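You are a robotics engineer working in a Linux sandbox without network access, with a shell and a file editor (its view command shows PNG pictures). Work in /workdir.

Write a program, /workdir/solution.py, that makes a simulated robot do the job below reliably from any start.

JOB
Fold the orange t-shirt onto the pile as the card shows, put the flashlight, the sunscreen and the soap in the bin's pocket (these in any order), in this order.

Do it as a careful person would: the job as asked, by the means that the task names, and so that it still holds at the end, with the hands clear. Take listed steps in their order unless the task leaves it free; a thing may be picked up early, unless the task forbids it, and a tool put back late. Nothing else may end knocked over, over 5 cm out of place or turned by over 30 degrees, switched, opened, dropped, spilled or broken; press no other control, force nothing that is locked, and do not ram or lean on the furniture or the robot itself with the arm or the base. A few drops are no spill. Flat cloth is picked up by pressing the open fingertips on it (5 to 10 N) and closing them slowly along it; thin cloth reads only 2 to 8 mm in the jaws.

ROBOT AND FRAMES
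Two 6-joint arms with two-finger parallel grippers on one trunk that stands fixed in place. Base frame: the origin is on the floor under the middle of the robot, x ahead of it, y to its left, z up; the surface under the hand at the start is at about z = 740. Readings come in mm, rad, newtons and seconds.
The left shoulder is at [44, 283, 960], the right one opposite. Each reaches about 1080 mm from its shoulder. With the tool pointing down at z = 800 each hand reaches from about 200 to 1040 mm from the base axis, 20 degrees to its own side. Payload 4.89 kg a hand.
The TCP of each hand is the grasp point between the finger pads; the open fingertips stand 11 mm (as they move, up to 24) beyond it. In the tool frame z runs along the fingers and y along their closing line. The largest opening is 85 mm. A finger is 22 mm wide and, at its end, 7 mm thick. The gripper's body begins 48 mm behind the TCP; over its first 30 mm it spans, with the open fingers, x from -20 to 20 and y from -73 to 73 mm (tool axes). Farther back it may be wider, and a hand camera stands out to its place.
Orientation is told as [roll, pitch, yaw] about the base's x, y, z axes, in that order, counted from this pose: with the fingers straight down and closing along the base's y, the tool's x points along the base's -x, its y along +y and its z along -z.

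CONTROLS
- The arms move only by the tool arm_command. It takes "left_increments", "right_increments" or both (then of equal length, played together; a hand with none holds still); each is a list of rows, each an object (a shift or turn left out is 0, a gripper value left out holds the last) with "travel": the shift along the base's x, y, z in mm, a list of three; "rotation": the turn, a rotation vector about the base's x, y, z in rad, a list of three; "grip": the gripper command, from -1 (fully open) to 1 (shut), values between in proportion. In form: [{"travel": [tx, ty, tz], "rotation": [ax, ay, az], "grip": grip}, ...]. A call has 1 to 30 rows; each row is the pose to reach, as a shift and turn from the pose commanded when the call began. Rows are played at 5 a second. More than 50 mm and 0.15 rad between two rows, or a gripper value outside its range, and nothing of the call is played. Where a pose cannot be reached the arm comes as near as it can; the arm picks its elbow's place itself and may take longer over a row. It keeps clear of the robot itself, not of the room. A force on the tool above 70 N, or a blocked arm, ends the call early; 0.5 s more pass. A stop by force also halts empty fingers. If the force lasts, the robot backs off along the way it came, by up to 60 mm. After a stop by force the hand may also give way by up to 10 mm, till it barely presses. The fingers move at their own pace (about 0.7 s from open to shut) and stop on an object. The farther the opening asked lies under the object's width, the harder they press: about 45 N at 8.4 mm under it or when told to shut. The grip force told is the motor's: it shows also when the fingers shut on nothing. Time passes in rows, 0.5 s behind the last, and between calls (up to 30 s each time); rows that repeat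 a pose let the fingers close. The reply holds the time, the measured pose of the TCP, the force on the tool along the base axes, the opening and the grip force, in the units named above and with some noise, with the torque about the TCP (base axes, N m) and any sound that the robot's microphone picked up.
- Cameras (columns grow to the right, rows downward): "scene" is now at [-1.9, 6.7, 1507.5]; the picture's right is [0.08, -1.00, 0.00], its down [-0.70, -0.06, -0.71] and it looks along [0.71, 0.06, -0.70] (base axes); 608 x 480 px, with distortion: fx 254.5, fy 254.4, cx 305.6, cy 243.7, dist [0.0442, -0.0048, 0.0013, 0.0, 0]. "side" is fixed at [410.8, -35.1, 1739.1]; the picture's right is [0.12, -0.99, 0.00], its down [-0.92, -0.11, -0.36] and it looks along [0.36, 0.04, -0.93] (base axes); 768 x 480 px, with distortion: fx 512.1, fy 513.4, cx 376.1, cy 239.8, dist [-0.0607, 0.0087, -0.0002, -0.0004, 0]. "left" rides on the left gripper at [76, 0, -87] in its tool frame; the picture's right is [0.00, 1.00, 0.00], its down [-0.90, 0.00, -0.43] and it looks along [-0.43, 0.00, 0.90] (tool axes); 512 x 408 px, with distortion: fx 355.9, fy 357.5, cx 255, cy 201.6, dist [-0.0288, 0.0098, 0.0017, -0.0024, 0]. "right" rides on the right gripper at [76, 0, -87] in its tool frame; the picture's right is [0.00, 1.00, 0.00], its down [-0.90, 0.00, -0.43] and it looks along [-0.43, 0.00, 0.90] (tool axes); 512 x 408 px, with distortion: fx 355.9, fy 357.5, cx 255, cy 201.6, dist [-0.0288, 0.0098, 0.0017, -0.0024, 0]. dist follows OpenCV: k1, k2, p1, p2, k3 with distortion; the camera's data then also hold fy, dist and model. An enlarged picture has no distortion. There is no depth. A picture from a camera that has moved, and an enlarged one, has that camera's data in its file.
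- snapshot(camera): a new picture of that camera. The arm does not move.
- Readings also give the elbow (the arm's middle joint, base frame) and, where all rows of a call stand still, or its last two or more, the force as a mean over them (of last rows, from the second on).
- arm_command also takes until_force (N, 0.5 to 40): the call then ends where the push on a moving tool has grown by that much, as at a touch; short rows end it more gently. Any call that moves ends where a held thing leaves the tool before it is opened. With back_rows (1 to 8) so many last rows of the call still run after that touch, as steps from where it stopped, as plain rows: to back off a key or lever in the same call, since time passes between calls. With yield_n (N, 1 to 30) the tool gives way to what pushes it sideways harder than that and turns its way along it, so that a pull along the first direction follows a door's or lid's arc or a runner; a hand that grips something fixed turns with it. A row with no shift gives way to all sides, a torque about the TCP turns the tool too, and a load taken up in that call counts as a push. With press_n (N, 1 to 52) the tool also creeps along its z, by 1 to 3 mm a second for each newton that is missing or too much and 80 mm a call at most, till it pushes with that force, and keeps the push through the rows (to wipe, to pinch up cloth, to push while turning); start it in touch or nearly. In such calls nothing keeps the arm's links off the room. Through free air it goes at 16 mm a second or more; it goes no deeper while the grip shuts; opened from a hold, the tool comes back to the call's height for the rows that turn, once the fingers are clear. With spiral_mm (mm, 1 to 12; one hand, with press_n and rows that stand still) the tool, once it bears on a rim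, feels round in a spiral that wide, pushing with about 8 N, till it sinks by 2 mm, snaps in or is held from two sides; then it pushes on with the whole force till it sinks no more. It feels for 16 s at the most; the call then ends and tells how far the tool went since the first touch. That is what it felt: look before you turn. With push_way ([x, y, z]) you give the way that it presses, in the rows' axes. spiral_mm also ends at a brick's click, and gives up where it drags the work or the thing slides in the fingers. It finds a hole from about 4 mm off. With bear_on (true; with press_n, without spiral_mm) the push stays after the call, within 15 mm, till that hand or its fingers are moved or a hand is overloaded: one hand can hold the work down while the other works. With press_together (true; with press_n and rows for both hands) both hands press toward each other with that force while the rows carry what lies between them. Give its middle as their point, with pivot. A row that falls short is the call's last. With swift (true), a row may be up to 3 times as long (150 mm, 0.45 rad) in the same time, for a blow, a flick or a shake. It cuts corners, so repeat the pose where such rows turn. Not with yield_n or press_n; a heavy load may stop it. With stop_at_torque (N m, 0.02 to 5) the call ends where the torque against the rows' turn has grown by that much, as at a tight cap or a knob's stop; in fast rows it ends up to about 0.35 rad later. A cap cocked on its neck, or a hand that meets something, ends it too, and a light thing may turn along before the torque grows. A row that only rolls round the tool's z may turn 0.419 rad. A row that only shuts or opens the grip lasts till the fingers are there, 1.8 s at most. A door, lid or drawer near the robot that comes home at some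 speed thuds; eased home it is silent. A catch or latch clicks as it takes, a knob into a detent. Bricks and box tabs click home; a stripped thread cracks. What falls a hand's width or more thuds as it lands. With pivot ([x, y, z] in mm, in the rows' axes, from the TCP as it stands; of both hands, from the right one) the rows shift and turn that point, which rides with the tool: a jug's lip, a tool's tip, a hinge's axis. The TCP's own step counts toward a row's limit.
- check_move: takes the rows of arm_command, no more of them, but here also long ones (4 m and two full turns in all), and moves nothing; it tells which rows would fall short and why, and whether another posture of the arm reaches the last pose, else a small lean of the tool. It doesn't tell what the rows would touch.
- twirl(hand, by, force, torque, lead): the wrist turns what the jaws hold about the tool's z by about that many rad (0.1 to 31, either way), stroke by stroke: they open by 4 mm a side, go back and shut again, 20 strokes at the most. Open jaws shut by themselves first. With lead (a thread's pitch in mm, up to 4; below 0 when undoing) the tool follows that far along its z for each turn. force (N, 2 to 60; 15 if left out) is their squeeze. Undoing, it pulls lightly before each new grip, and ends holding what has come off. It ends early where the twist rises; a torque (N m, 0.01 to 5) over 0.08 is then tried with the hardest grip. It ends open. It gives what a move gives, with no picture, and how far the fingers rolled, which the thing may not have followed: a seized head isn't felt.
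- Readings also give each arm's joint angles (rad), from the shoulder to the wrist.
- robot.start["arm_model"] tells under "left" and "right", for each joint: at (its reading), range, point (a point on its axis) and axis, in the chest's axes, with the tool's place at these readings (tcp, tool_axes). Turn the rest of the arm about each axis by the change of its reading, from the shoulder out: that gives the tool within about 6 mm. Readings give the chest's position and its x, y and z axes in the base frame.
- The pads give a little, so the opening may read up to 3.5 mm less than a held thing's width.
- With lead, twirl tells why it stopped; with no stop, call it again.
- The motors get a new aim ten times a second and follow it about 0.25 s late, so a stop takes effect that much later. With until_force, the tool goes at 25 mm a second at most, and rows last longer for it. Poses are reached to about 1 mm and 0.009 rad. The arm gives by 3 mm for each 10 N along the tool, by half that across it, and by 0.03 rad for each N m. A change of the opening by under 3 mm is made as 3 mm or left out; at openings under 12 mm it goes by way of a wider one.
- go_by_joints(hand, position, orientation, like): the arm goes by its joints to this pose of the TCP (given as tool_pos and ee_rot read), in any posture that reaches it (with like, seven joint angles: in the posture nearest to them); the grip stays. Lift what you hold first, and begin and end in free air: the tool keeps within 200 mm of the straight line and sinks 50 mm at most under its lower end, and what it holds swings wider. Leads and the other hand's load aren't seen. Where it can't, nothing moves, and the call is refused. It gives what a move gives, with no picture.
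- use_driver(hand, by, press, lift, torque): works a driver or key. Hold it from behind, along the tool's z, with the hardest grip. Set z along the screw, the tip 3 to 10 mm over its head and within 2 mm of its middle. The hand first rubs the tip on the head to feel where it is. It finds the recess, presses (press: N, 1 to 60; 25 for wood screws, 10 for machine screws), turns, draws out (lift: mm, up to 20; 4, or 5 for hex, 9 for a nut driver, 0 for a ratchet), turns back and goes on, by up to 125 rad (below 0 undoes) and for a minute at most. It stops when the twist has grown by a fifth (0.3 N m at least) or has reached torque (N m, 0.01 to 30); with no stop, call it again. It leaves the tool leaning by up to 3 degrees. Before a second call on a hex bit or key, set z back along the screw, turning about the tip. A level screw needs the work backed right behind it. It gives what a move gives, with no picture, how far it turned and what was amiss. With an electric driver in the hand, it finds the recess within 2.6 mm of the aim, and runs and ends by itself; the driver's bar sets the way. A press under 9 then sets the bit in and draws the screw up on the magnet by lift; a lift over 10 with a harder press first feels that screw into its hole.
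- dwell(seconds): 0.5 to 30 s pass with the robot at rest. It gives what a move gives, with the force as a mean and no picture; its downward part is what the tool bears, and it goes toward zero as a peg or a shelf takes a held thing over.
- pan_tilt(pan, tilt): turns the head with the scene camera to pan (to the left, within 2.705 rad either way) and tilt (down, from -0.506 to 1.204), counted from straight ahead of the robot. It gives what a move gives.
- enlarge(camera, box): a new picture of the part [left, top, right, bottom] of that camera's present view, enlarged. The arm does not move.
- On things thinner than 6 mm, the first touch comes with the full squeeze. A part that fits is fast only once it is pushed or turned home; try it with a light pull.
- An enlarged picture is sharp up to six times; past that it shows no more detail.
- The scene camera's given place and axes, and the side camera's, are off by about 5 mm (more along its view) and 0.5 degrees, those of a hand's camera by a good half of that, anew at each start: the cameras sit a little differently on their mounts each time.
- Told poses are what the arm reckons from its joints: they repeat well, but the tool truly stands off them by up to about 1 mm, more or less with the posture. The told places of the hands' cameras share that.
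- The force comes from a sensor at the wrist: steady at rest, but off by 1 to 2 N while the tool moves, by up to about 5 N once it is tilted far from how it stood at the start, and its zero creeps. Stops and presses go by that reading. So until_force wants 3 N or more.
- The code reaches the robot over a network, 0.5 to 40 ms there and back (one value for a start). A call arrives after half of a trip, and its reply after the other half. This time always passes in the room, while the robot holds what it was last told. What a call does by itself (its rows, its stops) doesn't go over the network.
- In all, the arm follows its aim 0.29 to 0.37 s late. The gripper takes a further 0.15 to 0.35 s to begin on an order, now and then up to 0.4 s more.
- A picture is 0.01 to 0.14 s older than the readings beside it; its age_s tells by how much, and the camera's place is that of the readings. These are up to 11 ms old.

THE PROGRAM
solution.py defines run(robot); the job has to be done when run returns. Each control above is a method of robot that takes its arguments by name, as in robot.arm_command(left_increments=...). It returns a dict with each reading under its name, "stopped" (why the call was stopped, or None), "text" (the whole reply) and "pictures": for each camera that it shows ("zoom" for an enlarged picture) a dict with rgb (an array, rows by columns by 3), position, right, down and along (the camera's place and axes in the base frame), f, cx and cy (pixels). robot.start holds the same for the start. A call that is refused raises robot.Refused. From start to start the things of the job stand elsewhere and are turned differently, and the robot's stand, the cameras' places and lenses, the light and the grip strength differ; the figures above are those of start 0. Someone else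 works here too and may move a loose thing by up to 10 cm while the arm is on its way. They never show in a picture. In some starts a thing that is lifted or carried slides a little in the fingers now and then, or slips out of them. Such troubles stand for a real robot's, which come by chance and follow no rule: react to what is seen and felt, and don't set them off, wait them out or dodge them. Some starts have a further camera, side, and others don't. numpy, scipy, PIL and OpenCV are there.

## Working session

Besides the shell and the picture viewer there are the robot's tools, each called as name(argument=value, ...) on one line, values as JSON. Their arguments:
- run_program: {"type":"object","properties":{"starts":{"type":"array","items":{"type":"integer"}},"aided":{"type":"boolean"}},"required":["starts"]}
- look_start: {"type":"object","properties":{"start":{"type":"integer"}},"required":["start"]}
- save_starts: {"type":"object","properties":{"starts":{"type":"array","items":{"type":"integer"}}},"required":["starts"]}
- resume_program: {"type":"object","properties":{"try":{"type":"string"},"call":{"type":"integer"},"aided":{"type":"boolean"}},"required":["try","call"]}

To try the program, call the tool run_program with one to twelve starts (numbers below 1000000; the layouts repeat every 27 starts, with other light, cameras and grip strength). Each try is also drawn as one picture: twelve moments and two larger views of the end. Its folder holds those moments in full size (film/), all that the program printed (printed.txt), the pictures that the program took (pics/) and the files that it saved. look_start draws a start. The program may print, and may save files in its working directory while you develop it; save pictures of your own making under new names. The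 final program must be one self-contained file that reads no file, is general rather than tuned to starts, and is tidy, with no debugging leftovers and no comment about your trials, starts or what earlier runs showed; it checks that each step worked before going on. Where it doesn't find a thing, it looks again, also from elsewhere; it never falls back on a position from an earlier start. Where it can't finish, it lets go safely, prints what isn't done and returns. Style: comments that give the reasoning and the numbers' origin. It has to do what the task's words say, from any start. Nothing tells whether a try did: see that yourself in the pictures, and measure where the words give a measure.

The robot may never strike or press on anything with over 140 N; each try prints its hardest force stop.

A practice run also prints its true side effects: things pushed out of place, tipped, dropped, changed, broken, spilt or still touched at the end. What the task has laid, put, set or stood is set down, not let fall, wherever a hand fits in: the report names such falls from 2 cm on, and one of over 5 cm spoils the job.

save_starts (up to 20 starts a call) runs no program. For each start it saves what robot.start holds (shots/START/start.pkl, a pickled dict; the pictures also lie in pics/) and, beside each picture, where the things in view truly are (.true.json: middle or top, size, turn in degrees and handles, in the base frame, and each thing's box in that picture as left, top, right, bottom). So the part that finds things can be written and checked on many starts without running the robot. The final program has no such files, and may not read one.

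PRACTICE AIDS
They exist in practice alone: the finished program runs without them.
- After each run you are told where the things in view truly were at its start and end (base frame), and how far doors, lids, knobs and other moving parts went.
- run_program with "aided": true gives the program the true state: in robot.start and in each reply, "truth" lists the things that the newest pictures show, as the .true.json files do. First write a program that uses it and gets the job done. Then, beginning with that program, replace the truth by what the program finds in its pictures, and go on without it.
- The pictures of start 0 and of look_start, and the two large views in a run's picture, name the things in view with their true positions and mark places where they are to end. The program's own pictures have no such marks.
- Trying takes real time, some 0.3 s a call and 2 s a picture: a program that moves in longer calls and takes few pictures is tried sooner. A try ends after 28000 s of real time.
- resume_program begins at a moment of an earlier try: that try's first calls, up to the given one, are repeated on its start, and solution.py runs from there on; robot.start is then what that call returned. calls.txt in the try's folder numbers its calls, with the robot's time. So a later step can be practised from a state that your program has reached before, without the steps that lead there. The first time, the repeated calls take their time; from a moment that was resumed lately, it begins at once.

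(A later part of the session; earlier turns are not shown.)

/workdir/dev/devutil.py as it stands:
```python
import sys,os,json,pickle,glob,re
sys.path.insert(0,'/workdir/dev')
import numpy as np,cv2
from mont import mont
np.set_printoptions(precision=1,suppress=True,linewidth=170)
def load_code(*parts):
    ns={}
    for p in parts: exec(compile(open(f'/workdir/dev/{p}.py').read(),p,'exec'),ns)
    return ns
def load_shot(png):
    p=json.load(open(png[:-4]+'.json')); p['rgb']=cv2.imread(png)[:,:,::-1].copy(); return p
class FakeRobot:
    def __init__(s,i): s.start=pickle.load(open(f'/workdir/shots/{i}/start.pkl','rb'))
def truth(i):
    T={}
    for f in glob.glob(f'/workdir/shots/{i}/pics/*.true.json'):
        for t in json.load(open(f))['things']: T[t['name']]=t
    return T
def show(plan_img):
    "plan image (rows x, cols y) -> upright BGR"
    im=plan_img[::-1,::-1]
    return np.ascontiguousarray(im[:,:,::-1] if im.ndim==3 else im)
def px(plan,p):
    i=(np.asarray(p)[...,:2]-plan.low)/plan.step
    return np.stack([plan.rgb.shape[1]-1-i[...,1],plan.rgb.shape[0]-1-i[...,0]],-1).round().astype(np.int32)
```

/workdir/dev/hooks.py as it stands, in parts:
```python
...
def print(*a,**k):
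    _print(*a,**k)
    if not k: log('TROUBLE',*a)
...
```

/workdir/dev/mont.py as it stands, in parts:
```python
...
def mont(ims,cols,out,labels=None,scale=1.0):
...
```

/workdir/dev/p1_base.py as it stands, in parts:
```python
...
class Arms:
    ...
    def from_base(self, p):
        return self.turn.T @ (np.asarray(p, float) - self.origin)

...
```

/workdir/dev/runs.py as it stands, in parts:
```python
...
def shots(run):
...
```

run_program(starts=[0,1,2,3,5,6,7,11,12,14,17,21], aided=true)

```text
start 0: the program ran to its end; ended at 339 s after 172 calls; force stops 0; side effects: none; picture: runs/020_start0/film.png
truly, at the start (base frame, mm): orange t-shirt middle [921.0, 360.0, 766.0], its own corners (two of the hem, then the upper outer ends) [[939.0, 356.0, 741.0], [899.0, 409.0, 741.0], [873.0, 443.0, 745.0], [995.0, 295.0, 741.0]], the middle of its top edge [908.0, 475.0, 741.0], 24% lying open; flashlight middle [763.0, -334.0, 755.0], turned -36.0 degrees; bin's pocket top [674.0, 46.0, 744.0], turned 170.0 degrees; sunscreen middle [883.0, -295.0, 787.0], turned -111.0 degrees; soap middle [758.0, -204.0, 754.0], turned -84.0 degrees
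truly, at the end (base frame, mm): orange t-shirt middle [802.0, 419.0, 762.0], its own corners (two of the hem, then the upper outer ends) [[840.0, 506.0, 742.0], [900.0, 459.0, 775.0], [814.0, 422.0, 741.0], [782.0, 306.0, 741.0]], the middle of its top edge [751.0, 451.0, 743.0], 26% lying open; flashlight middle [656.0, -18.0, 759.0], turned -29.0 degrees; bin's pocket top [673.0, 46.0, 744.0], turned 170.0 degrees; sunscreen middle [685.0, 152.0, 791.0], turned 170.0 degrees; soap middle [675.0, 90.0, 758.0], turned -11.0 degrees
the shirt on the pile is not neat enough; folding it again
the right hand cannot get at the shirt; starting again
not done: the shirt is not folded neatly on the pile

start 1: the program ran to its end; ended at 332 s after 184 calls; force stops 0; side effects: none; picture: runs/020_start1/film.png
truly, at the start (base frame, mm): orange t-shirt middle [932.0, 203.0, 766.0], its own corners (two of the hem, then the upper outer ends) [[947.0, 192.0, 741.0], [929.0, 256.0, 741.0], [917.0, 296.0, 745.0], [977.0, 115.0, 741.0]], the middle of its top edge [961.0, 314.0, 741.0], 23% lying open; flashlight middle [922.0, -415.0, 755.0], turned 94.0 degrees; bin's pocket top [701.0, -131.0, 744.0], turned -177.0 degrees; sunscreen middle [907.0, -311.0, 787.0], turned -160.0 degrees; soap middle [736.0, -391.0, 754.0], turned -66.0 degrees; camp bin middle [849.0, -123.0, 758.0], turned -87.0 degrees; folded green t-shirt middle [902.0, -123.0, 775.0], turned -86.0 degrees; folded green t-shirt middle [903.0, -117.0, 754.0], turned -88.0 degrees
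truly, at the end (base frame, mm): orange t-shirt middle [864.0, 275.0, 767.0], its own corners (two of the hem, then the upper outer ends) [[748.0, 336.0, 753.0], [732.0, 243.0, 745.0], [871.0, 311.0, 748.0], [878.0, 278.0, 774.0]], the middle of its top edge [933.0, 306.0, 748.0], 22% lying open; flashlight middle [702.0, -189.0, 759.0], turned 98.0 degrees; bin's pocket top [702.0, -131.0, 744.0], turned -177.0 degrees; sunscreen middle [698.0, -24.0, 791.0], turned -177.0 degrees; soap middle [699.0, -89.0, 758.0], turned 3.0 degrees
the shirt on the pile is not neat enough; folding it again
the left hand has no hold of the shirt; starting again
not done: the shirt is not folded neatly on the pile

start 2: the program ran to its end; ended at 353 s after 183 calls; force stops 0; side effects: none; picture: runs/020_start2/film.png
truly, at the start (base frame, mm): orange t-shirt middle [939.0, 279.0, 766.0], its own corners (two of the hem, then the upper outer ends) [[957.0, 277.0, 741.0], [912.0, 326.0, 741.0], [883.0, 356.0, 745.0], [1018.0, 221.0, 741.0]], the middle of its top edge [914.0, 392.0, 741.0], 24% lying open; flashlight middle [948.0, -303.0, 755.0], turned 61.0 degrees; bin's pocket top [724.0, -33.0, 744.0], turned 168.0 degrees; sunscreen middle [867.0, -358.0, 787.0], turned 44.0 degrees; soap middle [736.0, -376.0, 754.0], turned -57.0 degrees
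truly, at the end (base frame, mm): orange t-shirt middle [818.0, 329.0, 764.0], its own corners (two of the hem, then the upper outer ends) [[815.0, 387.0, 771.0], [860.0, 285.0, 790.0], [732.0, 377.0, 760.0], [789.0, 355.0, 741.0]], the middle of its top edge [795.0, 318.0, 741.0], 23% lying open; flashlight middle [706.0, -93.0, 759.0], turned 143.0 degrees; bin's pocket top [724.0, -33.0, 744.0], turned 168.0 degrees; sunscreen middle [745.0, 65.0, 791.0], turned -12.0 degrees; soap middle [728.0, 2.0, 758.0], turned -12.0 degrees
the shirt on the pile is not neat enough; folding it again
the left hand cannot get at the shirt; starting again
the soap has been moved
not done: the shirt is not folded neatly on the pile

start 3: the program ran to its end; ended at 277 s after 143 calls; force stops 0; side effects: none; picture: runs/020_start3/film.png
truly, at the start (base frame, mm): orange t-shirt middle [866.0, 328.0, 766.0], its own corners (two of the hem, then the upper outer ends) [[885.0, 325.0, 741.0], [840.0, 374.0, 741.0], [812.0, 405.0, 745.0], [946.0, 269.0, 741.0]], the middle of its top edge [843.0, 440.0, 741.0], 24% lying open; flashlight middle [803.0, -352.0, 755.0], turned -154.0 degrees; bin's pocket top [758.0, -52.0, 744.0], turned -174.0 degrees; sunscreen middle [719.0, -332.0, 787.0], turned 68.0 degrees; soap middle [850.0, -259.0, 754.0], turned 90.0 degrees
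truly, at the end (base frame, mm): orange t-shirt middle [937.0, -38.0, 798.0], its own corners (two of the hem, then the upper outer ends) [[1054.0, -18.0, 798.0], [1055.0, -67.0, 802.0], [942.0, 3.0, 795.0], [912.0, -24.0, 799.0]], the middle of its top edge [1023.0, -28.0, 810.0], 26% lying open; flashlight middle [763.0, -119.0, 759.0], turned -18.0 degrees; bin's pocket top [758.0, -52.0, 744.0], turned -174.0 degrees; sunscreen middle [744.0, 50.0, 791.0], turned 6.0 degrees; soap middle [750.0, -14.0, 758.0], turned -173.0 degrees
done

start 5: the program ran to its end; ended at 516 s after 275 calls; force stops 0; side effects: none; picture: runs/020_start5/film.png
truly, at the start (base frame, mm): orange t-shirt middle [874.0, 290.0, 766.0], its own corners (two of the hem, then the upper outer ends) [[893.0, 289.0, 741.0], [843.0, 334.0, 741.0], [811.0, 362.0, 745.0], [959.0, 240.0, 741.0]], the middle of its top edge [839.0, 400.0, 741.0], 24% lying open; flashlight middle [634.0, -335.0, 755.0], turned -159.0 degrees; bin's pocket top [691.0, -151.0, 744.0], turned -176.0 degrees; sunscreen middle [819.0, -326.0, 787.0], turned 97.0 degrees; soap middle [738.0, -379.0, 754.0], turned 107.0 degrees
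truly, at the end (base frame, mm): orange t-shirt middle [798.0, 262.0, 745.0], its own corners (two of the hem, then the upper outer ends) [[961.0, 64.0, 742.0], [1017.0, 339.0, 750.0], [792.0, 410.0, 741.0], [612.0, 78.0, 748.0]], the middle of its top edge [606.0, 339.0, 742.0], 90% lying open; flashlight middle [634.0, -335.0, 755.0], turned -159.0 degrees; bin's pocket top [752.0, -131.0, 744.0], turned -177.0 degrees; sunscreen middle [746.0, -33.0, 791.0], turned -177.0 degrees; soap middle [762.0, -307.0, 754.0], turned 99.0 degrees
the shirt on the pile is not neat enough; folding it again
the shirt lies face up; starting again
the soap does not go into the pocket there
the soap does not go into the pocket there
the soap does not go into the pocket there
the soap does not go into the pocket there
the soap does not go into the pocket there
the soap does not go into the pocket there
the fingers met something beside the soap
the fingers met something beside the soap
not done: the shirt is not folded neatly on the pile; the soap is not in the pocket; the flashlight is not in the pocket

start 6: the program ran to its end; ended at 287 s after 148 calls; force stops 0; side effects: none; picture: runs/020_start6/film.png
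truly, at the start (base frame, mm): orange t-shirt middle [927.0, 268.0, 766.0], its own corners (two of the hem, then the upper outer ends) [[943.0, 258.0, 741.0], [919.0, 320.0, 741.0], [903.0, 360.0, 745.0], [980.0, 184.0, 741.0]], the middle of its top edge [945.0, 381.0, 741.0], 24% lying open; flashlight middle [882.0, -323.0, 755.0], turned 139.0 degrees; bin's pocket top [760.0, -98.0, 744.0], turned 176.0 degrees; sunscreen middle [668.0, -264.0, 787.0], turned -83.0 degrees; soap middle [739.0, -356.0, 754.0], turned -75.0 degrees
truly, at the end (base frame, mm): orange t-shirt middle [935.0, -115.0, 799.0], its own corners (two of the hem, then the upper outer ends) [[1046.0, -110.0, 795.0], [1047.0, -157.0, 798.0], [929.0, -109.0, 791.0], [964.0, -130.0, 799.0]], the middle of its top edge [1028.0, -130.0, 803.0], 26% lying open; flashlight middle [763.0, -158.0, 759.0], turned 30.0 degrees; bin's pocket top [761.0, -98.0, 744.0], turned 176.0 degrees; sunscreen middle [770.0, 4.0, 791.0], turned -4.0 degrees; soap middle [769.0, -66.0, 758.0], turned -4.0 degrees
not done: the shirt is not folded neatly on the pile

start 7: the program ran to its end; ended at 360 s after 190 calls; force stops 0; side effects: camp tee on the floor; picture: runs/020_start7/film.png
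truly, at the start (base frame, mm): orange t-shirt middle [930.0, 312.0, 766.0], its own corners (two of the hem, then the upper outer ends) [[947.0, 304.0, 741.0], [918.0, 364.0, 741.0], [899.0, 402.0, 745.0], [990.0, 234.0, 741.0]], the middle of its top edge [938.0, 427.0, 741.0], 24% lying open; flashlight middle [897.0, -264.0, 755.0], turned 71.0 degrees; bin's pocket top [725.0, 51.0, 744.0], turned 172.0 degrees; sunscreen middle [938.0, -358.0, 787.0], turned -134.0 degrees; soap middle [778.0, -239.0, 754.0], turned 99.0 degrees
truly, at the end (base frame, mm): orange t-shirt middle [636.0, 422.0, 21.0], its own corners (two of the hem, then the upper outer ends) [[656.0, 261.0, 60.0], [554.0, 478.0, 1.0], [705.0, 549.0, 2.0], [679.0, 239.0, 1.0]], the middle of its top edge [673.0, 460.0, 2.0], 29% lying open; flashlight middle [897.0, -263.0, 755.0], turned -3.0 degrees; bin's pocket top [776.0, 27.0, 744.0], turned 174.0 degrees; sunscreen middle [791.0, 129.0, 791.0], turned -97.0 degrees; soap middle [778.0, -239.0, 754.0], turned 99.0 degrees
the shirt on the pile is not neat enough; folding it again
the shirt has slid off the table; starting again
no hand can get at the flashlight
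no hand can get at the flashlight
the flashlight does not go into the pocket there
no hand can get at the flashlight
no hand can get at the flashlight
no hand can get at the flashlight
no hand can get at the flashlight
no hand can get at the flashlight
not done: the shirt is not folded neatly on the pile; the soap is not in the pocket; the flashlight is not in the pocket

start 11: the program ran to its end; ended at 503 s after 258 calls; force stops 0; side effects: none; picture: runs/020_start11/film.png
truly, at the start (base frame, mm): orange t-shirt middle [913.0, 392.0, 766.0], its own corners (two of the hem, then the upper outer ends) [[931.0, 384.0, 741.0], [900.0, 444.0, 741.0], [881.0, 481.0, 745.0], [975.0, 315.0, 741.0]], the middle of its top edge [920.0, 507.0, 741.0], 24% lying open; flashlight middle [925.0, -194.0, 755.0], turned 39.0 degrees; bin's pocket top [692.0, 6.0, 744.0], turned -180.0 degrees; sunscreen middle [623.0, -294.0, 787.0], turned 28.0 degrees; soap middle [755.0, -241.0, 754.0], turned -42.0 degrees; camp bin middle [840.0, 7.0, 758.0], turned -90.0 degrees; folded green t-shirt middle [893.0, 4.0, 775.0], turned -88.0 degrees; folded green t-shirt middle [891.0, 8.0, 754.0], turned -91.0 degrees
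truly, at the end (base frame, mm): orange t-shirt middle [930.0, 13.0, 798.0], its own corners (two of the hem, then the upper outer ends) [[1035.0, 48.0, 793.0], [1028.0, -45.0, 800.0], [962.0, 49.0, 794.0], [917.0, 31.0, 796.0]], the middle of its top edge [1038.0, 10.0, 792.0], 25% lying open; flashlight middle [715.0, -68.0, 759.0], turned 95.0 degrees; bin's pocket top [718.0, -2.0, 744.0], turned 179.0 degrees; sunscreen middle [718.0, 98.0, 791.0], turned -1.0 degrees; soap middle [718.0, 27.0, 758.0], turned 0.0 degrees
the shirt on the pile is not neat enough; folding it again
not done: the shirt is not folded neatly on the pile

start 12: the program ran to its end; ended at 291 s after 154 calls; force stops 0; side effects: none; picture: runs/020_start12/film.png
truly, at the start (base frame, mm): orange t-shirt middle [916.0, 324.0, 766.0], its own corners (two of the hem, then the upper outer ends) [[933.0, 316.0, 741.0], [904.0, 376.0, 741.0], [886.0, 414.0, 745.0], [975.0, 245.0, 741.0]], the middle of its top edge [926.0, 439.0, 741.0], 24% lying open; flashlight middle [901.0, -216.0, 755.0], turned -95.0 degrees; bin's pocket top [733.0, -6.0, 744.0], turned -173.0 degrees; sunscreen middle [773.0, -347.0, 787.0], turned 1.0 degrees; soap middle [723.0, -258.0, 754.0], turned -55.0 degrees
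truly, at the end (base frame, mm): orange t-shirt middle [918.0, 13.0, 799.0], its own corners (two of the hem, then the upper outer ends) [[1020.0, 45.0, 793.0], [1036.0, -21.0, 803.0], [918.0, 56.0, 796.0], [938.0, -24.0, 797.0]], the middle of its top edge [1024.0, 33.0, 793.0], 27% lying open; flashlight middle [740.0, -78.0, 759.0], turned -19.0 degrees; bin's pocket top [733.0, -6.0, 744.0], turned -173.0 degrees; sunscreen middle [720.0, 95.0, 791.0], turned 7.0 degrees; soap middle [729.0, 32.0, 758.0], turned 7.0 degrees
the soap has been moved
done

start 14: the program ran to its end; ended at 410 s after 210 calls; force stops 0; side effects: none; picture: runs/020_start14/film.png
truly, at the start (base frame, mm): orange t-shirt middle [872.0, 489.0, 766.0], its own corners (two of the hem, then the upper outer ends) [[890.0, 482.0, 741.0], [857.0, 541.0, 741.0], [836.0, 577.0, 745.0], [936.0, 414.0, 741.0]], the middle of its top edge [875.0, 604.0, 741.0], 24% lying open; flashlight middle [890.0, -156.0, 755.0], turned -85.0 degrees; bin's pocket top [672.0, 139.0, 744.0], turned 167.0 degrees; sunscreen middle [761.0, -177.0, 787.0], turned -80.0 degrees; soap middle [659.0, -124.0, 754.0], turned -62.0 degrees
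truly, at the end (base frame, mm): orange t-shirt middle [856.0, 524.0, 767.0], its own corners (two of the hem, then the upper outer ends) [[732.0, 527.0, 742.0], [900.0, 542.0, 742.0], [971.0, 567.0, 746.0], [817.0, 510.0, 744.0]], the middle of its top edge [907.0, 565.0, 750.0], 22% lying open; flashlight middle [654.0, 74.0, 759.0], turned -166.0 degrees; bin's pocket top [672.0, 139.0, 744.0], turned 167.0 degrees; sunscreen middle [690.0, 240.0, 791.0], turned -13.0 degrees; soap middle [678.0, 177.0, 758.0], turned -14.0 degrees
the shirt on the pile is not neat enough; folding it again
the right hand cannot get at the shirt; starting again
not done: the shirt is not folded neatly on the pile

start 17: the program ran to its end; ended at 307 s after 166 calls; force stops 0; side effects: none; picture: runs/020_start17/film.png
truly, at the start (base frame, mm): orange t-shirt middle [813.0, 389.0, 766.0], its own corners (two of the hem, then the upper outer ends) [[832.0, 386.0, 741.0], [786.0, 435.0, 741.0], [756.0, 465.0, 745.0], [894.0, 332.0, 741.0]], the middle of its top edge [787.0, 501.0, 741.0], 24% lying open; flashlight middle [887.0, -221.0, 755.0], turned -5.0 degrees; bin's pocket top [675.0, 78.0, 744.0], turned -178.0 degrees; sunscreen middle [715.0, -335.0, 787.0], turned 34.0 degrees; soap middle [718.0, -214.0, 754.0], turned 179.0 degrees; camp bin middle [823.0, 83.0, 758.0], turned -88.0 degrees; folded green t-shirt middle [876.0, 81.0, 775.0], turned -87.0 degrees
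truly, at the end (base frame, mm): orange t-shirt middle [852.0, 88.0, 804.0], its own corners (two of the hem, then the upper outer ends) [[972.0, 147.0, 801.0], [955.0, 77.0, 796.0], [828.0, 57.0, 791.0], [832.0, 75.0, 821.0]], the middle of its top edge [939.0, 75.0, 797.0], 27% lying open; flashlight middle [677.0, 8.0, 759.0], turned -156.0 degrees; bin's pocket top [675.0, 78.0, 744.0], turned -178.0 degrees; sunscreen middle [670.0, 177.0, 791.0], turned 2.0 degrees; soap middle [675.0, 109.0, 758.0], turned -179.0 degrees
done

start 21: the program ran to its end; ended at 242 s after 114 calls; force stops 0; side effects: camp tee on the floor; picture: runs/020_start21/film.png
truly, at the start (base frame, mm): orange t-shirt middle [795.0, 401.0, 766.0], its own corners (two of the hem, then the upper outer ends) [[813.0, 394.0, 741.0], [780.0, 452.0, 741.0], [758.0, 488.0, 745.0], [861.0, 326.0, 741.0]], the middle of its top edge [796.0, 515.0, 741.0], 24% lying open; flashlight middle [897.0, -155.0, 755.0], turned -33.0 degrees; bin's pocket top [694.0, 84.0, 744.0], turned -176.0 degrees; sunscreen middle [812.0, -107.0, 787.0], turned -101.0 degrees; soap middle [669.0, -168.0, 754.0], turned 52.0 degrees
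truly, at the end (base frame, mm): orange t-shirt middle [555.0, 480.0, 19.0], its own corners (two of the hem, then the upper outer ends) [[447.0, 612.0, 4.0], [546.0, 350.0, 44.0], [602.0, 260.0, 7.0], [641.0, 652.0, 5.0]], the middle of its top edge [595.0, 500.0, 2.0], 34% lying open; flashlight middle [693.0, 9.0, 759.0], turned -157.0 degrees; bin's pocket top [691.0, 84.0, 744.0], turned -176.0 degrees; sunscreen middle [680.0, 181.0, 791.0], turned -176.0 degrees; soap middle [682.0, 118.0, 758.0], turned -176.0 degrees
the shirt has lost its shape; starting again
the shirt has slid off the table; starting again
not done: the shirt is not folded neatly on the pile
```

```bash
cd /workdir; for s in 0 1 2 3 5 6 7 11 12 14 17 21; do echo "== $s"; grep -hE "misfit [-0-9i]|setback|TROUBLE|Error|STOP [^t]|TEXT" runs/020_start$s/log.txt | cut -c1-150 | head -24; done; cat dev/ev.py dev/ev2.py dev/st.py dev/runs.py
```

```text
== 0
  setback -30.0 [-11.4  -8.1 124.2 128.6]
  setback -12.0 [ -3.9  -2.5 146.4 155.4]
  setback -3.0 [  8.   12.8 162.6 166. ]
  setback -2.0 [ 14.9  19.8 170.7 174. ]
  setback 1.0 [ 21.1  26.9 175.6 181.1]
  misfit 7.222892634932563
TROUBLE the shirt on the pile is not neat enough; folding it again
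TROUBLE the right hand cannot get at the shirt; starting again
TROUBLE not done: the shirt is not folded neatly on the pile
== 1
  setback -7.0 [ -7.4  -5.  129.4 132. ]
  setback -1.0 [ -0.4   2.9 142.3 144. ]
  setback -1.0 [  9.8  13.  146.9 151.3]
  setback -1.0 [ 17.7  21.  155.  159.3]
  setback -3.0 [ 23.1  24.2 165.1 165.4]
  setback 8.0 [ 32.5  36.3 171.6 174.1]
  misfit 9.930584799228953
TROUBLE the shirt on the pile is not neat enough; folding it again
TROUBLE the left hand has no hold of the shirt; starting again
TROUBLE not done: the shirt is not folded neatly on the pile
== 2
  setback -7.0 [ -6.4  -4.8 135.6 139.6]
  setback 2.0 [ -1.9   0.9 142.  154.1]
  setback 7.0 [  5.8   5.8 150.4 157. ]
  misfit 1.239894253891805
TROUBLE the shirt on the pile is not neat enough; folding it again
TROUBLE the left hand cannot get at the shirt; starting again
TROUBLE the soap has been moved
TROUBLE not done: the shirt is not folded neatly on the pile
== 3
  setback -2.0 [ -9.5  -4.1 130.6 132. ]
  setback 4.0 [ -7.3  -4.4 136.  137.9]
  misfit -2.547948520240965
TROUBLE done
== 5
  setback -18.0 [-23.4   0.5 129.4 130. ]
  setback -11.0 [ -7.1  14.9 148.6 148.9]
  setback -7.0 [ 10.2  28.1 158.  162.9]
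  setback -18.0 [ 15.6  37.4 170.1 175. ]
  setback -32.5 [ 38.9  53.6 190.1 190.3]
  setback -22.0 [ 67.   81.8 218.2 218.4]
  misfit inf
TROUBLE the shirt on the pile is not neat enough; folding it again
TROUBLE the shirt lies face up; starting again
TROUBLE the soap does not go into the pocket there
TROUBLE the soap does not go into the pocket there
TROUBLE the soap does not go into the pocket there
TROUBLE the soap does not go into the pocket there
TROUBLE the soap does not go into the pocket there
[251] arm_ put_away<pack<do real=3611 t=482.4 R[ 181. -368.  118.] y0.3 l0.00 F[-0.1  0.7 -0.9] w40.0 STOP stopped in row 11 (right hand): the held th
TROUBLE the soap does not go into the pocket there
TROUBLE the fingers met something beside the soap
TROUBLE the fingers met something beside the soap
TROUBLE not done: the shirt is not folded neatly on the pile; the soap is not in the pocket; the flashlight is not in the pocket
== 6
  setback 19.0 [ -3.9  24.  135.9 138.1]
  setback -4.0 [-27.9   2.  114.9 122. ]
  setback 8.0 [-16.9   8.  124.9 126.2]
  misfit 3.777448484361031
TROUBLE not done: the shirt is not folded neatly on the pile
== 7
  setback -25.0 [-17.9   0.5 115.4 122.2]
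  setback -16.0 [  2.   19.6 140.6 145.5]
  setback -14.0 [ 18.4  24.5 164.1 168.7]
  setback -21.0 [ 39.2  41.2 179.5 183.5]
  setback -26.0 [ 65.4  68.3 202.7 203.6]
  setback 9.0 [ 94.2  94.3 228.8 228.9]
  misfit inf
TROUBLE the shirt on the pile is not neat enough; folding it again
TROUBLE the shirt has slid off the table; starting again
TROUBLE no hand can get at the flashlight
TROUBLE no hand can get at the flashlight
TROUBLE the flashlight does not go into the pocket there
TROUBLE no hand can get at the flashlight
TROUBLE no hand can get at the flashlight
TROUBLE no hand can get at the flashlight
TROUBLE no hand can get at the flashlight
TROUBLE no hand can get at the flashlight
TROUBLE not done: the shirt is not folded neatly on the pile; the soap is not in the pocket; the flashlight is not in the pocket
== 11
  setback -20.0 [-10.   -8.  138.9 142.6]
  setback -8.0 [ -1.    9.  157.9 162.6]
  setback -7.0 [ 12.   21.  169.9 174.6]
  setback -5.0 [ 18.2  39.1 175.5 179.9]
  setback 9.0 [ 28.3  52.1 186.5 191. ]
  misfit inf
TROUBLE the shirt on the pile is not neat enough; folding it again
  setback -25.0 [-23.6 -14.6 133.6 136.8]
  setback -19.0 [ -1.5  -0.5 155.6 158.8]
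  setback -17.0 [ 16.6  22.6 171.7 176.9]
  setback 2.0 [ 34.7  42.7 188.7 193.9]
  misfit inf
TROUBLE not done: the shirt is not folded neatly on the pile
== 12
  setback 1.0 [-11.9  -5.3 128.7 133.1]
  setback 4.0 [ -7.8  -3.3 137.1 140.1]
  setback 6.0 [ -2.    0.5 136.6 145.6]
  misfit -1.2799985814642838
TROUBLE the soap has been moved
TROUBLE done
== 14
  setback -5.0 [-20.2  12.8 119.9 143. ]
  setback 3.0 [-11.2  17.9 138.3 154.2]
  setback 5.0 [ -7.3  20.8 142.4 158.3]
  misfit inf
TROUBLE the shirt on the pile is not neat enough; folding it again
TROUBLE the right hand cannot get at the shirt; starting again
TROUBLE not done: the shirt is not folded neatly on the pile
== 17
  setback -25.0 [-48.  -11.9 123.4 128.4]
  setback -21.0 [-18.5  -3.6 146.4 154.4]
  setback 4.0 [  8.3  12.1 169.5 171.5]
  setback 10.0 [ 14.2  17.1 175.5 177.5]
  misfit -0.946212067836143
TROUBLE done
== 21
TROUBLE the shirt has lost its shape; starting again
TROUBLE the shirt has slid off the table; starting again
TROUBLE not done: the shirt is not folded neatly on the pile
"final state in the top green shirt's frame, from the truth, with a stereo height map"
import sys
from runs import *
np.set_printoptions(precision=0,suppress=True,linewidth=200)
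def pile_of(S):
    for m,v,k in S[::-1]:
        g=sorted([t for t in m['truth'] if 'green' in t['name']],key=lambda t:t['centre'][2])
        if g and g[-1]['centre'][2]>765: 
            t=g[-1]; return Box(v.fa.from_base(t['centre'])[:2],wrap(np.radians(t['yaw']+90)-m['yaw'],np.pi),PILE)
def heights(views,box,zs=np.arange(36,110,1.5),step=2.0):
    u,w=np.meshgrid(np.arange(140,-140,-step),np.arange(125,-125,-step),indexing='ij'); xy=box.place(np.stack([u,w],-1))
    G=[]
    for v in views:
        g=np.log(v.rgb[...,:2].mean(-1).astype(np.float32)+4); G.append(cv2.GaussianBlur(g,(0,0),0.8)-cv2.GaussianBlur(g,(0,0),6))
    O=[Tints(v.rgb) for v in views]; O=[(~(t.green|t.bin_blue)).astype(np.float32) for t in O]
    sc=[];oo=[]
    bl=lambda a:cv2.GaussianBlur(a,(0,0),3.0)
    for z in zs:
        P=[v.project(np.dstack([xy,np.full(u.shape,z)])).astype(np.float32) for v in views]
        I=[cv2.remap(g,p[...,0],p[...,1],cv2.INTER_LINEAR) for g,p in zip(G,P)]
        oo.append(np.min([cv2.remap(o,p[...,0],p[...,1],cv2.INTER_LINEAR) for o,p in zip(O,P)],0))
        s=0;n=0
        for a,b in itertools.combinations(I,2):
            s=s+bl(a*b)/np.sqrt(bl(a*a)*bl(b*b)+1e-9); n+=1
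        sc.append(cv2.GaussianBlur(s/n,(0,0),1.5))
    sc=np.array(sc); k=sc.argmax(0); h=zs[k]; ok=(np.take_along_axis(np.array(oo),k[None],0)[0]>0.5)&(sc.max(0)>0.45)
    return h,ok,u,w
def ev(run,starts):
    ims=[];lab=[]
    for s in starts:
        S=shots(f'/workdir/runs/{run}_start{s}'); pile=pile_of(S)
        X=[x for x in S if 'stereo' in x[0]['who']]
        if not X: continue
        m,v,k=X[-1]; o=[t for t in m['truth'] if 'orange' in t['name']][0]
        print(s,'corners',pile.local([v.fa.from_base(p) for p in o['corners']]).round().tolist(),'neck',pile.local(k[4]),'top',o['top_z']-786)
        h,ok,u,w=heights([x[1] for x in X],pile)
        inside=ok&(abs(u)<100)&(abs(w)<82)
        print('   heights 10/50/90/99',np.percentile(h[inside]-46,(10,50,90,99)),round(inside.sum()/((abs(u)<100)&(abs(w)<82)).sum(),2))
        im=cv2.applyColorMap(np.clip((h-46)*5,0,255).astype(np.uint8),cv2.COLORMAP_JET)*ok[...,None]
        v=[x for x in S if 'square_up' in x[0]['who']][-1][1]
        p=v.project(np.dstack([pile.place(np.stack([u,w],-1)),np.full(u.shape,62.)])).astype(np.float32)
        pic=cv2.remap(v.rgb[:,:,::-1],p[...,0],p[...,1],cv2.INTER_LINEAR)
        for a in (im,pic):
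            a=cv2.resize(a.astype(np.uint8),None,fx=2,fy=2); cv2.rectangle(a,(125-94,140-114),(125+94,140+114),(255,255,255),1); ims.append(a); lab.append(str(s))
    mont(ims,6,'/workdir/view/a.png',lab,1.0)
if __name__=='__main__': ev(sys.argv[1],*[eval(a) for a in sys.argv[2:]])
"stages of the second half"
import sys
from ev import *
def ev2(run,starts,idx=0):
    ims=[];lab=[]
    for s in starts:
        S=shots(f'/workdir/runs/{run}_start{s}'); pile=pile_of(S); row=[]
        def pick(f,i=-1):
            X=[x for x in S if f(x[0]['who'])]; return X[i] if X else None
        for x,z in ((pick(lambda w:w[2]=='fold_sides'),5),(pick(lambda w:w[1:3]==['look','fold_in_half']),10)):
            if x is None: row.append(np.zeros((250,125 if z==5 else 208,3),np.uint8)); continue
            c=Box.around(Cloth(x[1],z).outline).middle; h=vec(250,125) if z==5 else vec(150,125)
            row.append(cv2.resize(planpic(x[1],x[2] if z>5 else None,c-h,c+h,2.0 if z==5 else 1.2,z),(125 if z==5 else 208,250)))
        x=pick(lambda w:'square_up' in w,idx); pic=np.zeros((250,208,3),np.uint8)
        if x:
            m,v,k=x; pile=pile_of(S[:[q[0]['n'] for q in S].index(m['n'])+1])
            u,w=np.meshgrid(np.linspace(150,-150,250),np.linspace(125,-125,208),indexing='ij')
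            p=v.project(np.dstack([pile.place(np.stack([u,w],-1)),np.full(u.shape,60.)])).astype(np.float32)
            pic=cv2.remap(v.rgb[:,:,::-1],p[...,0],p[...,1],cv2.INTER_LINEAR); cv2.rectangle(pic,(104-79,125-95),(104+79,125+95),(255,255,255),1)
            o=[t for t in m['truth'] if 'orange' in t['name']][0]; b=Box.around(Cloth(v,58).outline,pile.yaw)
            print(s,'corners',sorted(pile.local([v.fa.from_base(p) for p in o['corners']]).round().astype(int).tolist()),'neck',pile.local(k[4]),'top',o['top_z']-786,'seen',pile.local(b.middle),round(np.degrees(b.yaw-pile.yaw),1),b.size)
        ims.append(np.hstack(row+[pic])); lab.append(str(s))
    mont(ims,3,'/workdir/view/a.png',lab,1.0)
if __name__=='__main__': ev2(sys.argv[1],*[eval(a) for a in sys.argv[2:]])
import sys
from runs import *
def st(run,starts,cols=12,step=2.0):
    rows=[[],[],[]]
    for s in starts:
        S=shots(f'/workdir/runs/{run}_start{s}')
        sp=[x for x in S if x[0]['who'][2]=='spread']; fs=[x for x in S if x[0]['who'][2]=='fold_sides']
        for r,x in zip(rows,(sp[-1:],fs[:1],fs[-1:])):
            lo,hi=((-30,0),(490,520)) if r is rows[0] else ((-30,-10),(490,400)) if r is rows[1] else ((-30,-10),(490,270))
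            r.append((planpic(x[0][1],x[0][2],lo,hi,step,5),f"{s} n{x[0][0]['n']}") if x else (np.zeros((int(520/step),int(np.ceil((hi[1]-lo[1])/step)),3),np.uint8),str(s)))
    ims=[np.hstack([a[0],b[0],c[0]]) for a,b,c in zip(*rows)]
    mont(ims,3 if len(ims)>8 else 2,'/workdir/view/a.png',[a[1]+' '+b[1]+' '+c[1] for a,b,c in zip(*rows)],1.0)
if __name__=='__main__': st(sys.argv[1],*[eval(a) for a in sys.argv[2:]])
from devutil import *
ns=load_code('p1_base','p2_vision'); globals().update(ns)
class FA:
    def __init__(s,m): s.origin=np.array(m['origin']); s.turn=turn3(m['yaw'])
    def from_base(s,p): return s.turn.T@(np.asarray(p,float)-s.origin)
def shots(run):
    "list of (meta, View, keys) for the pictures of a run"
    metas=[json.loads(l) for l in open(run+'/meta.jsonl')]
    files=[f for f in sorted(glob.glob(run+'/pics/*.png')) if not os.path.basename(f).startswith('000')]
    out=[]
    for m,f in zip(metas,files):
        fa=FA(m); v=View(load_shot(f),fa); v.file=f; v.fa=fa
        t=[t for t in m['truth'] if t['name']=='orange t-shirt']
        k=np.array([fa.from_base(p) for p in t[0]['own_corners']+[t[0]['neck']]]) if t else None
        out.append((m,v,k))
    return out
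def planpic(v,k,low=(-60,-60),high=(560,640),step=1.5,z=3):
    p=Plan(v,low,high,z,step); im=show(p.rgb).copy()
    if k is not None:
        for n,q in zip('ABDCN',k):
            c=tuple(int(x) for x in px(p,q)); cv2.circle(im,c,3,(255,255,255),-1); cv2.putText(im,f'{n}{q[2]:.0f}',(c[0]+4,c[1]),0,0.45,(255,0,0),1)
    return im
```

```bash
cd /workdir/dev; cat > seq.py <<'E'
"raw pictures of runs filtered by caller name: seq.py RUN [starts] name scale cols"
import sys
from runs import *
def seq(run,starts,name,scale=0.4,cols=6,lo=0,hi=999,pad=True):
    ims=[];lab=[]
    for s in starts:
        S=[x for x in shots(f'/workdir/runs/{run}_start{s}') if any(n in x[0]['who'] for n in name.split(',')) and lo<=x[0]['n']<=hi]
        for m,v,k in S:
            ims.append(cv2.resize(v.rgb[:,:,::-1],(int(512*scale),int(408*scale)),interpolation=cv2.INTER_AREA)); lab.append(f"{s}:{m['n']} {m['who'][2][:9]}")
        while pad and len(ims)%cols: ims.append(np.zeros_like(ims[0])); lab.append('')
    mont(ims,cols,'/workdir/view/a.png',lab,1.0)
if __name__=='__main__': seq(sys.argv[1],eval(sys.argv[2]),sys.argv[3],*[eval(a) for a in sys.argv[4:]])
E
python3 seq.py 020 "[0,1,5,7,11]" close_up 0.5 6
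```

```text
(no output)
```

View /workdir/view/a.png

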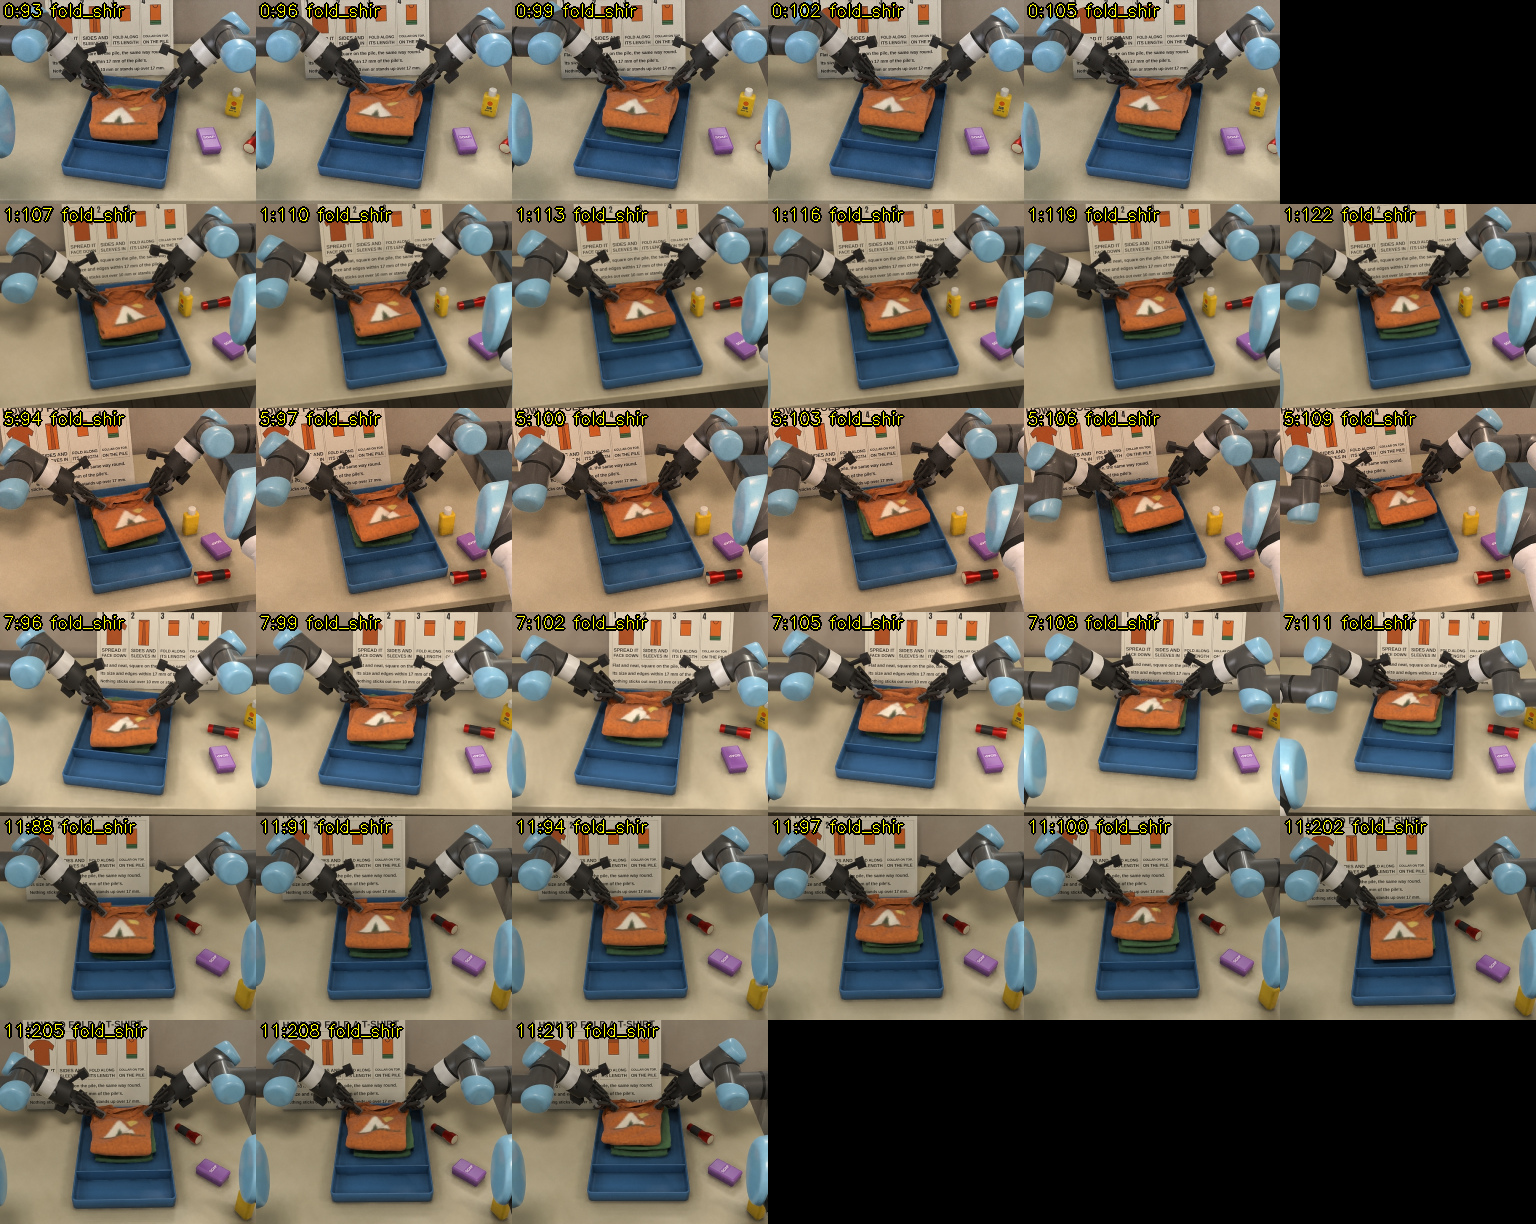

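```bash
cd /workdir; for s in 7 1 12; do echo == $s; grep -A22 "bite<lay_on_pile" runs/020_start$s/log.txt | grep -E "arm_ .*lay_on_pile|setback" | sed 's/real=[^ ]* //; s/<fold_shirt//' | cut -c1-190 | tail -19; done; cd dev; python3 - <<'E'
from ev import *
for s in (0,1,2,3,5,6,7,11,12,14,17):
    S=shots(f'/workdir/runs/020_start{s}'); out=[]
    for m,v,k in S:
        if 'lay_on_pile' in m['who'] or 'misfit' in m['who']:
            g=sorted([t for t in m['truth'] if 'green' in t['name']],key=lambda t:t['centre'][2]); b=[t for t in m['truth'] if 'camp bin' in t['name']]
            out.append(f"{m['n']}:"+','.join(str(int(v.fa.from_base(t['centre'])[0])) for t in b+g))
    print(s,' '.join(out))
E
```

```text
== 7
[90] arm_ bite<lay_on_pile t=182.1 L[ -9. 189.  12.] y0.7 l1.06 F[0.8 2.5 2.9] w23.0 R[-11.  74.  12.] y-0.7 l1.12 F[0.5 0.2 1.9] w22.7
[91] arm_ bite<lay_on_pile t=184.2 L[ -9. 189.  12.] y0.7 l1.06 F[0.9 1.  2.7] w7.6 R[-11.  75.  13.] y-0.7 l1.12 F[1.1 1.7 2.4] w8.6
[92] arm_ carry<lay_on_pile t=187.0 L[124. 190. 247.] y1.5 l0.76 F[ 0.2 -4.3  2.1] w7.6 R[122.  70. 246.] y-1.6 l0.75 F[0.6 4.6 0.7] w8.3
[93] arm_ carry<lay_on_pile t=189.7 L[161. -95. 256.] y1.5 l0.76 F[-0.2 -4.1  1.6] w7.6 R[ 148. -215.  255.] y-1.7 l0.75 F[1.7 4.7 0.7] w8.3
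[94] arm_ carry<lay_on_pile t=192.9 L[ 313. -111.   71.] y1.6 l0.74 F[ 0.4 -4.3  4.1] w7.6 R[ 300. -229.   70.] y-1.8 l0.79 F[1.8 4.7 2.8] w8.3
  setback -25.0 [-17.9   0.5 115.4 122.2]
[97] arm_ carry<lay_on_pile t=195.5 L[ 338. -114.   71.] y1.6 l0.74 F[ 0.  -4.3  4. ] w7.6 R[ 326. -232.   70.] y-1.8 l0.79 F[0.7 4.1 2.5] w8.3
  setback -16.0 [  2.   19.6 140.6 145.5]
[100] arm_ carry<lay_on_pile t=197.8 L[ 358. -115.   71.] y1.6 l0.94 F[-0.4 -4.6  3.9] w7.6 R[ 346. -234.   70.] y-1.8 l0.99 F[0.5 5.4 3.4] w8.3
  setback -14.0 [ 18.4  24.5 164.1 168.7]
[103] arm_ carry<lay_on_pile t=200.2 L[ 377. -117.   71.] y1.6 l0.86 F[-0.3 -2.9  4. ] w7.6 R[ 364. -235.   70.] y-1.8 l0.90 F[0.7 4.8 2.8] w8.3
  setback -21.0 [ 39.2  41.2 179.5 183.5]
== 1
[101] arm_ bite<lay_on_pile t=199.8 L[-10. 189.  12.] y0.7 l1.12 F[ 1.3 -0.  -3.2] w24.0 R[-10.  72.  13.] y-0.7 l1.12 F[ 0.1  2.8 -3.2] w24.0
[102] arm_ bite<lay_on_pile t=205.6 L[-10. 189.  12.] y0.7 l1.12 F[ 1.3 -0.5 -2.9] w7.2 R[-11.  72.  13.] y-0.7 l1.12 F[ 0.6  2.9 -3.6] w7.5
[103] arm_ carry<lay_on_pile t=208.3 L[132. 190. 256.] y1.5 l0.76 F[ 2.2 -2.  -2.1] w6.8 R[130.  66. 258.] y-1.6 l0.75 F[-1.2  3.7 -3.7] w7.5
[104] arm_ carry<lay_on_pile t=211.1 L[ 122. -101.  265.] y1.6 l0.75 F[ 1.5 -1.  -2.6] w6.8 R[ 131. -225.  266.] y-1.5 l0.75 F[-2.1  3.3 -3. ] w7.5
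[105] arm_ carry<lay_on_pile t=214.3 L[284. -90.  70.] y1.8 l0.78 F[ 0.9 -0.6  0.2] w6.8 R[ 293. -214.   71.] y-1.6 l0.75 F[-2.4  3.5 -1. ] w7.5
  setback -7.0 [ -7.4  -5.  129.4 132. ]
[108] arm_ carry<lay_on_pile t=216.9 L[297. -89.  70.] y1.8 l0.88 F[ 0.3 -1.3 -0.1] w7.2 R[ 305. -213.   70.] y-1.6 l0.75 F[-3.1  3.  -0.8] w7.5
  setback -1.0 [ -0.4   2.9 142.3 144. ]
[111] arm_ carry<lay_on_pile t=219.3 L[305. -89.  70.] y1.8 l0.79 F[-0.1 -0.5  0.8] w7.2 R[ 314. -212.   70.] y-1.6 l0.74 F[-2.4  3.2 -1.3] w7.5
  setback -1.0 [  9.8  13.  146.9 151.3]
[114] arm_ carry<lay_on_pile t=221.6 L[314. -88.  70.] y1.8 l0.79 F[-0.3 -2.5  0.5] w7.2 R[ 322. -212.   70.] y-1.6 l0.74 F[-2.6  3.2 -1.3] w7.5
  setback -1.0 [ 17.7  21.  155.  159.3]
== 12
[87] arm_ bite<lay_on_pile t=192.2 L[-10. 189.  12.] y0.7 l1.11 F[-1.   1.3  2. ] w22.8 R[-13.  74.  12.] y-0.8 l1.11 F[ 1.   0.9 -2.8] w22.4
[88] arm_ bite<lay_on_pile t=194.4 L[-10. 189.  12.] y0.7 l1.11 F[-0.9 -0.7  3.5] w8.0 R[-12.  74.  13.] y-0.8 l1.12 F[ 0.7  2.4 -1.7] w8.8
[89] arm_ carry<lay_on_pile t=197.2 L[130. 188. 255.] y1.5 l0.76 F[-2.7 -4.9  0.9] w7.6 R[127.  67. 255.] y-1.6 l0.75 F[ 0.   4.1 -1.7] w8.4
[90] arm_ carry<lay_on_pile t=199.8 L[ 152. -105.  264.] y1.7 l0.75 F[-1.  -4.1  1.3] w7.6 R[ 170. -225.  264.] y-1.4 l0.75 F[-0.9  4.5 -0.9] w8.4
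[91] arm_ carry<lay_on_pile t=202.8 L[312. -82.  71.] y1.8 l0.80 F[-1.5 -4.7  2.8] w7.6 R[ 329. -202.   72.] y-1.6 l0.72 F[-1.1  4.8  0.1] w8.4
  setback 1.0 [-11.9  -5.3 128.7 133.1]
[94] arm_ carry<lay_on_pile t=205.2 L[319. -82.  71.] y1.8 l0.80 F[-1.8 -5.2  2.5] w7.6 R[ 336. -201.   71.] y-1.6 l0.92 F[-1.9  4.6  0.5] w8.4
  setback 4.0 [ -7.8  -3.3 137.1 140.1]
[97] arm_ carry<lay_on_pile t=207.5 L[324. -81.  71.] y1.8 l0.90 F[-1.9 -4.6  3.2] w7.6 R[ 341. -200.   72.] y-1.6 l0.74 F[-1.6  4.   0.2] w8.4
  setback 6.0 [ -2.    0.5 136.6 145.6]
[100] arm_ lay_end<lay_on_pile t=211.3 L[349. -75. 119.] y1.8 l0.78 F[-1.2  0.6  1.7] w25.6 R[ 366. -199.  119.] y-1.5 l0.75 F[ 0.1 -0.8 -1.6] w26.4
0 74:256,306,308 80: 85: 93:256,306,308 96:256,308,309 99:256,315,317 102:256,321,323 105:256,325,327 109:256,325,327
1 88:223,277,276 94: 99: 107:223,277,276 110:223,281,281 113:223,290,290 116:223,298,298 119:223,303,304 122:223,304,304 126:223,304,304
2 74:247,297,298 80: 85: 93:247,297,299 96:247,297,299 99:247,299,301 103:247,299,301
3 74:284,337,337 80: 85: 93:284,337,337 96:284,337,337 100:284,337,337
5 75:270,323,323 81: 86: 94:270,323,323 97:270,334,334 100:270,347,347 103:282,363,364 106:311,390,392 109:331,410,412 114:331,410,412
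6 74:282,334,336 80: 85: 93:282,334,336 98:282,334,336 101:282,334,336 105:282,334,336
7 77:257,307,309 83: 88: 96:257,307,309 99:257,322,325 102:257,335,337 105:279,357,359 108:308,385,388 111:308,386,388 115:308,386,388
11 74:272,323,325 80: 88:272,323,325 91:272,330,332 94:272,343,343 97:272,350,351 100:272,350,351 104:272,350,351 188:272,350,351 194: 202:272,350,351 205:275,353,354 208:294,371,373 211:298,375,378 215:298,376,378
12 74:254,307,307 80: 85: 93:254,307,307 96:254,307,307 99:254,308,308 103:254,308,308
14 93:248,297,299 99: 104: 112:248,297,299 115:248,297,299 118:248,297,299 122:248,297,299
17 89:249,302,302 95: 100: 108:249,302,302 111:249,302,302 114:249,302,302 117:249,302,302 121:249,302,302
```

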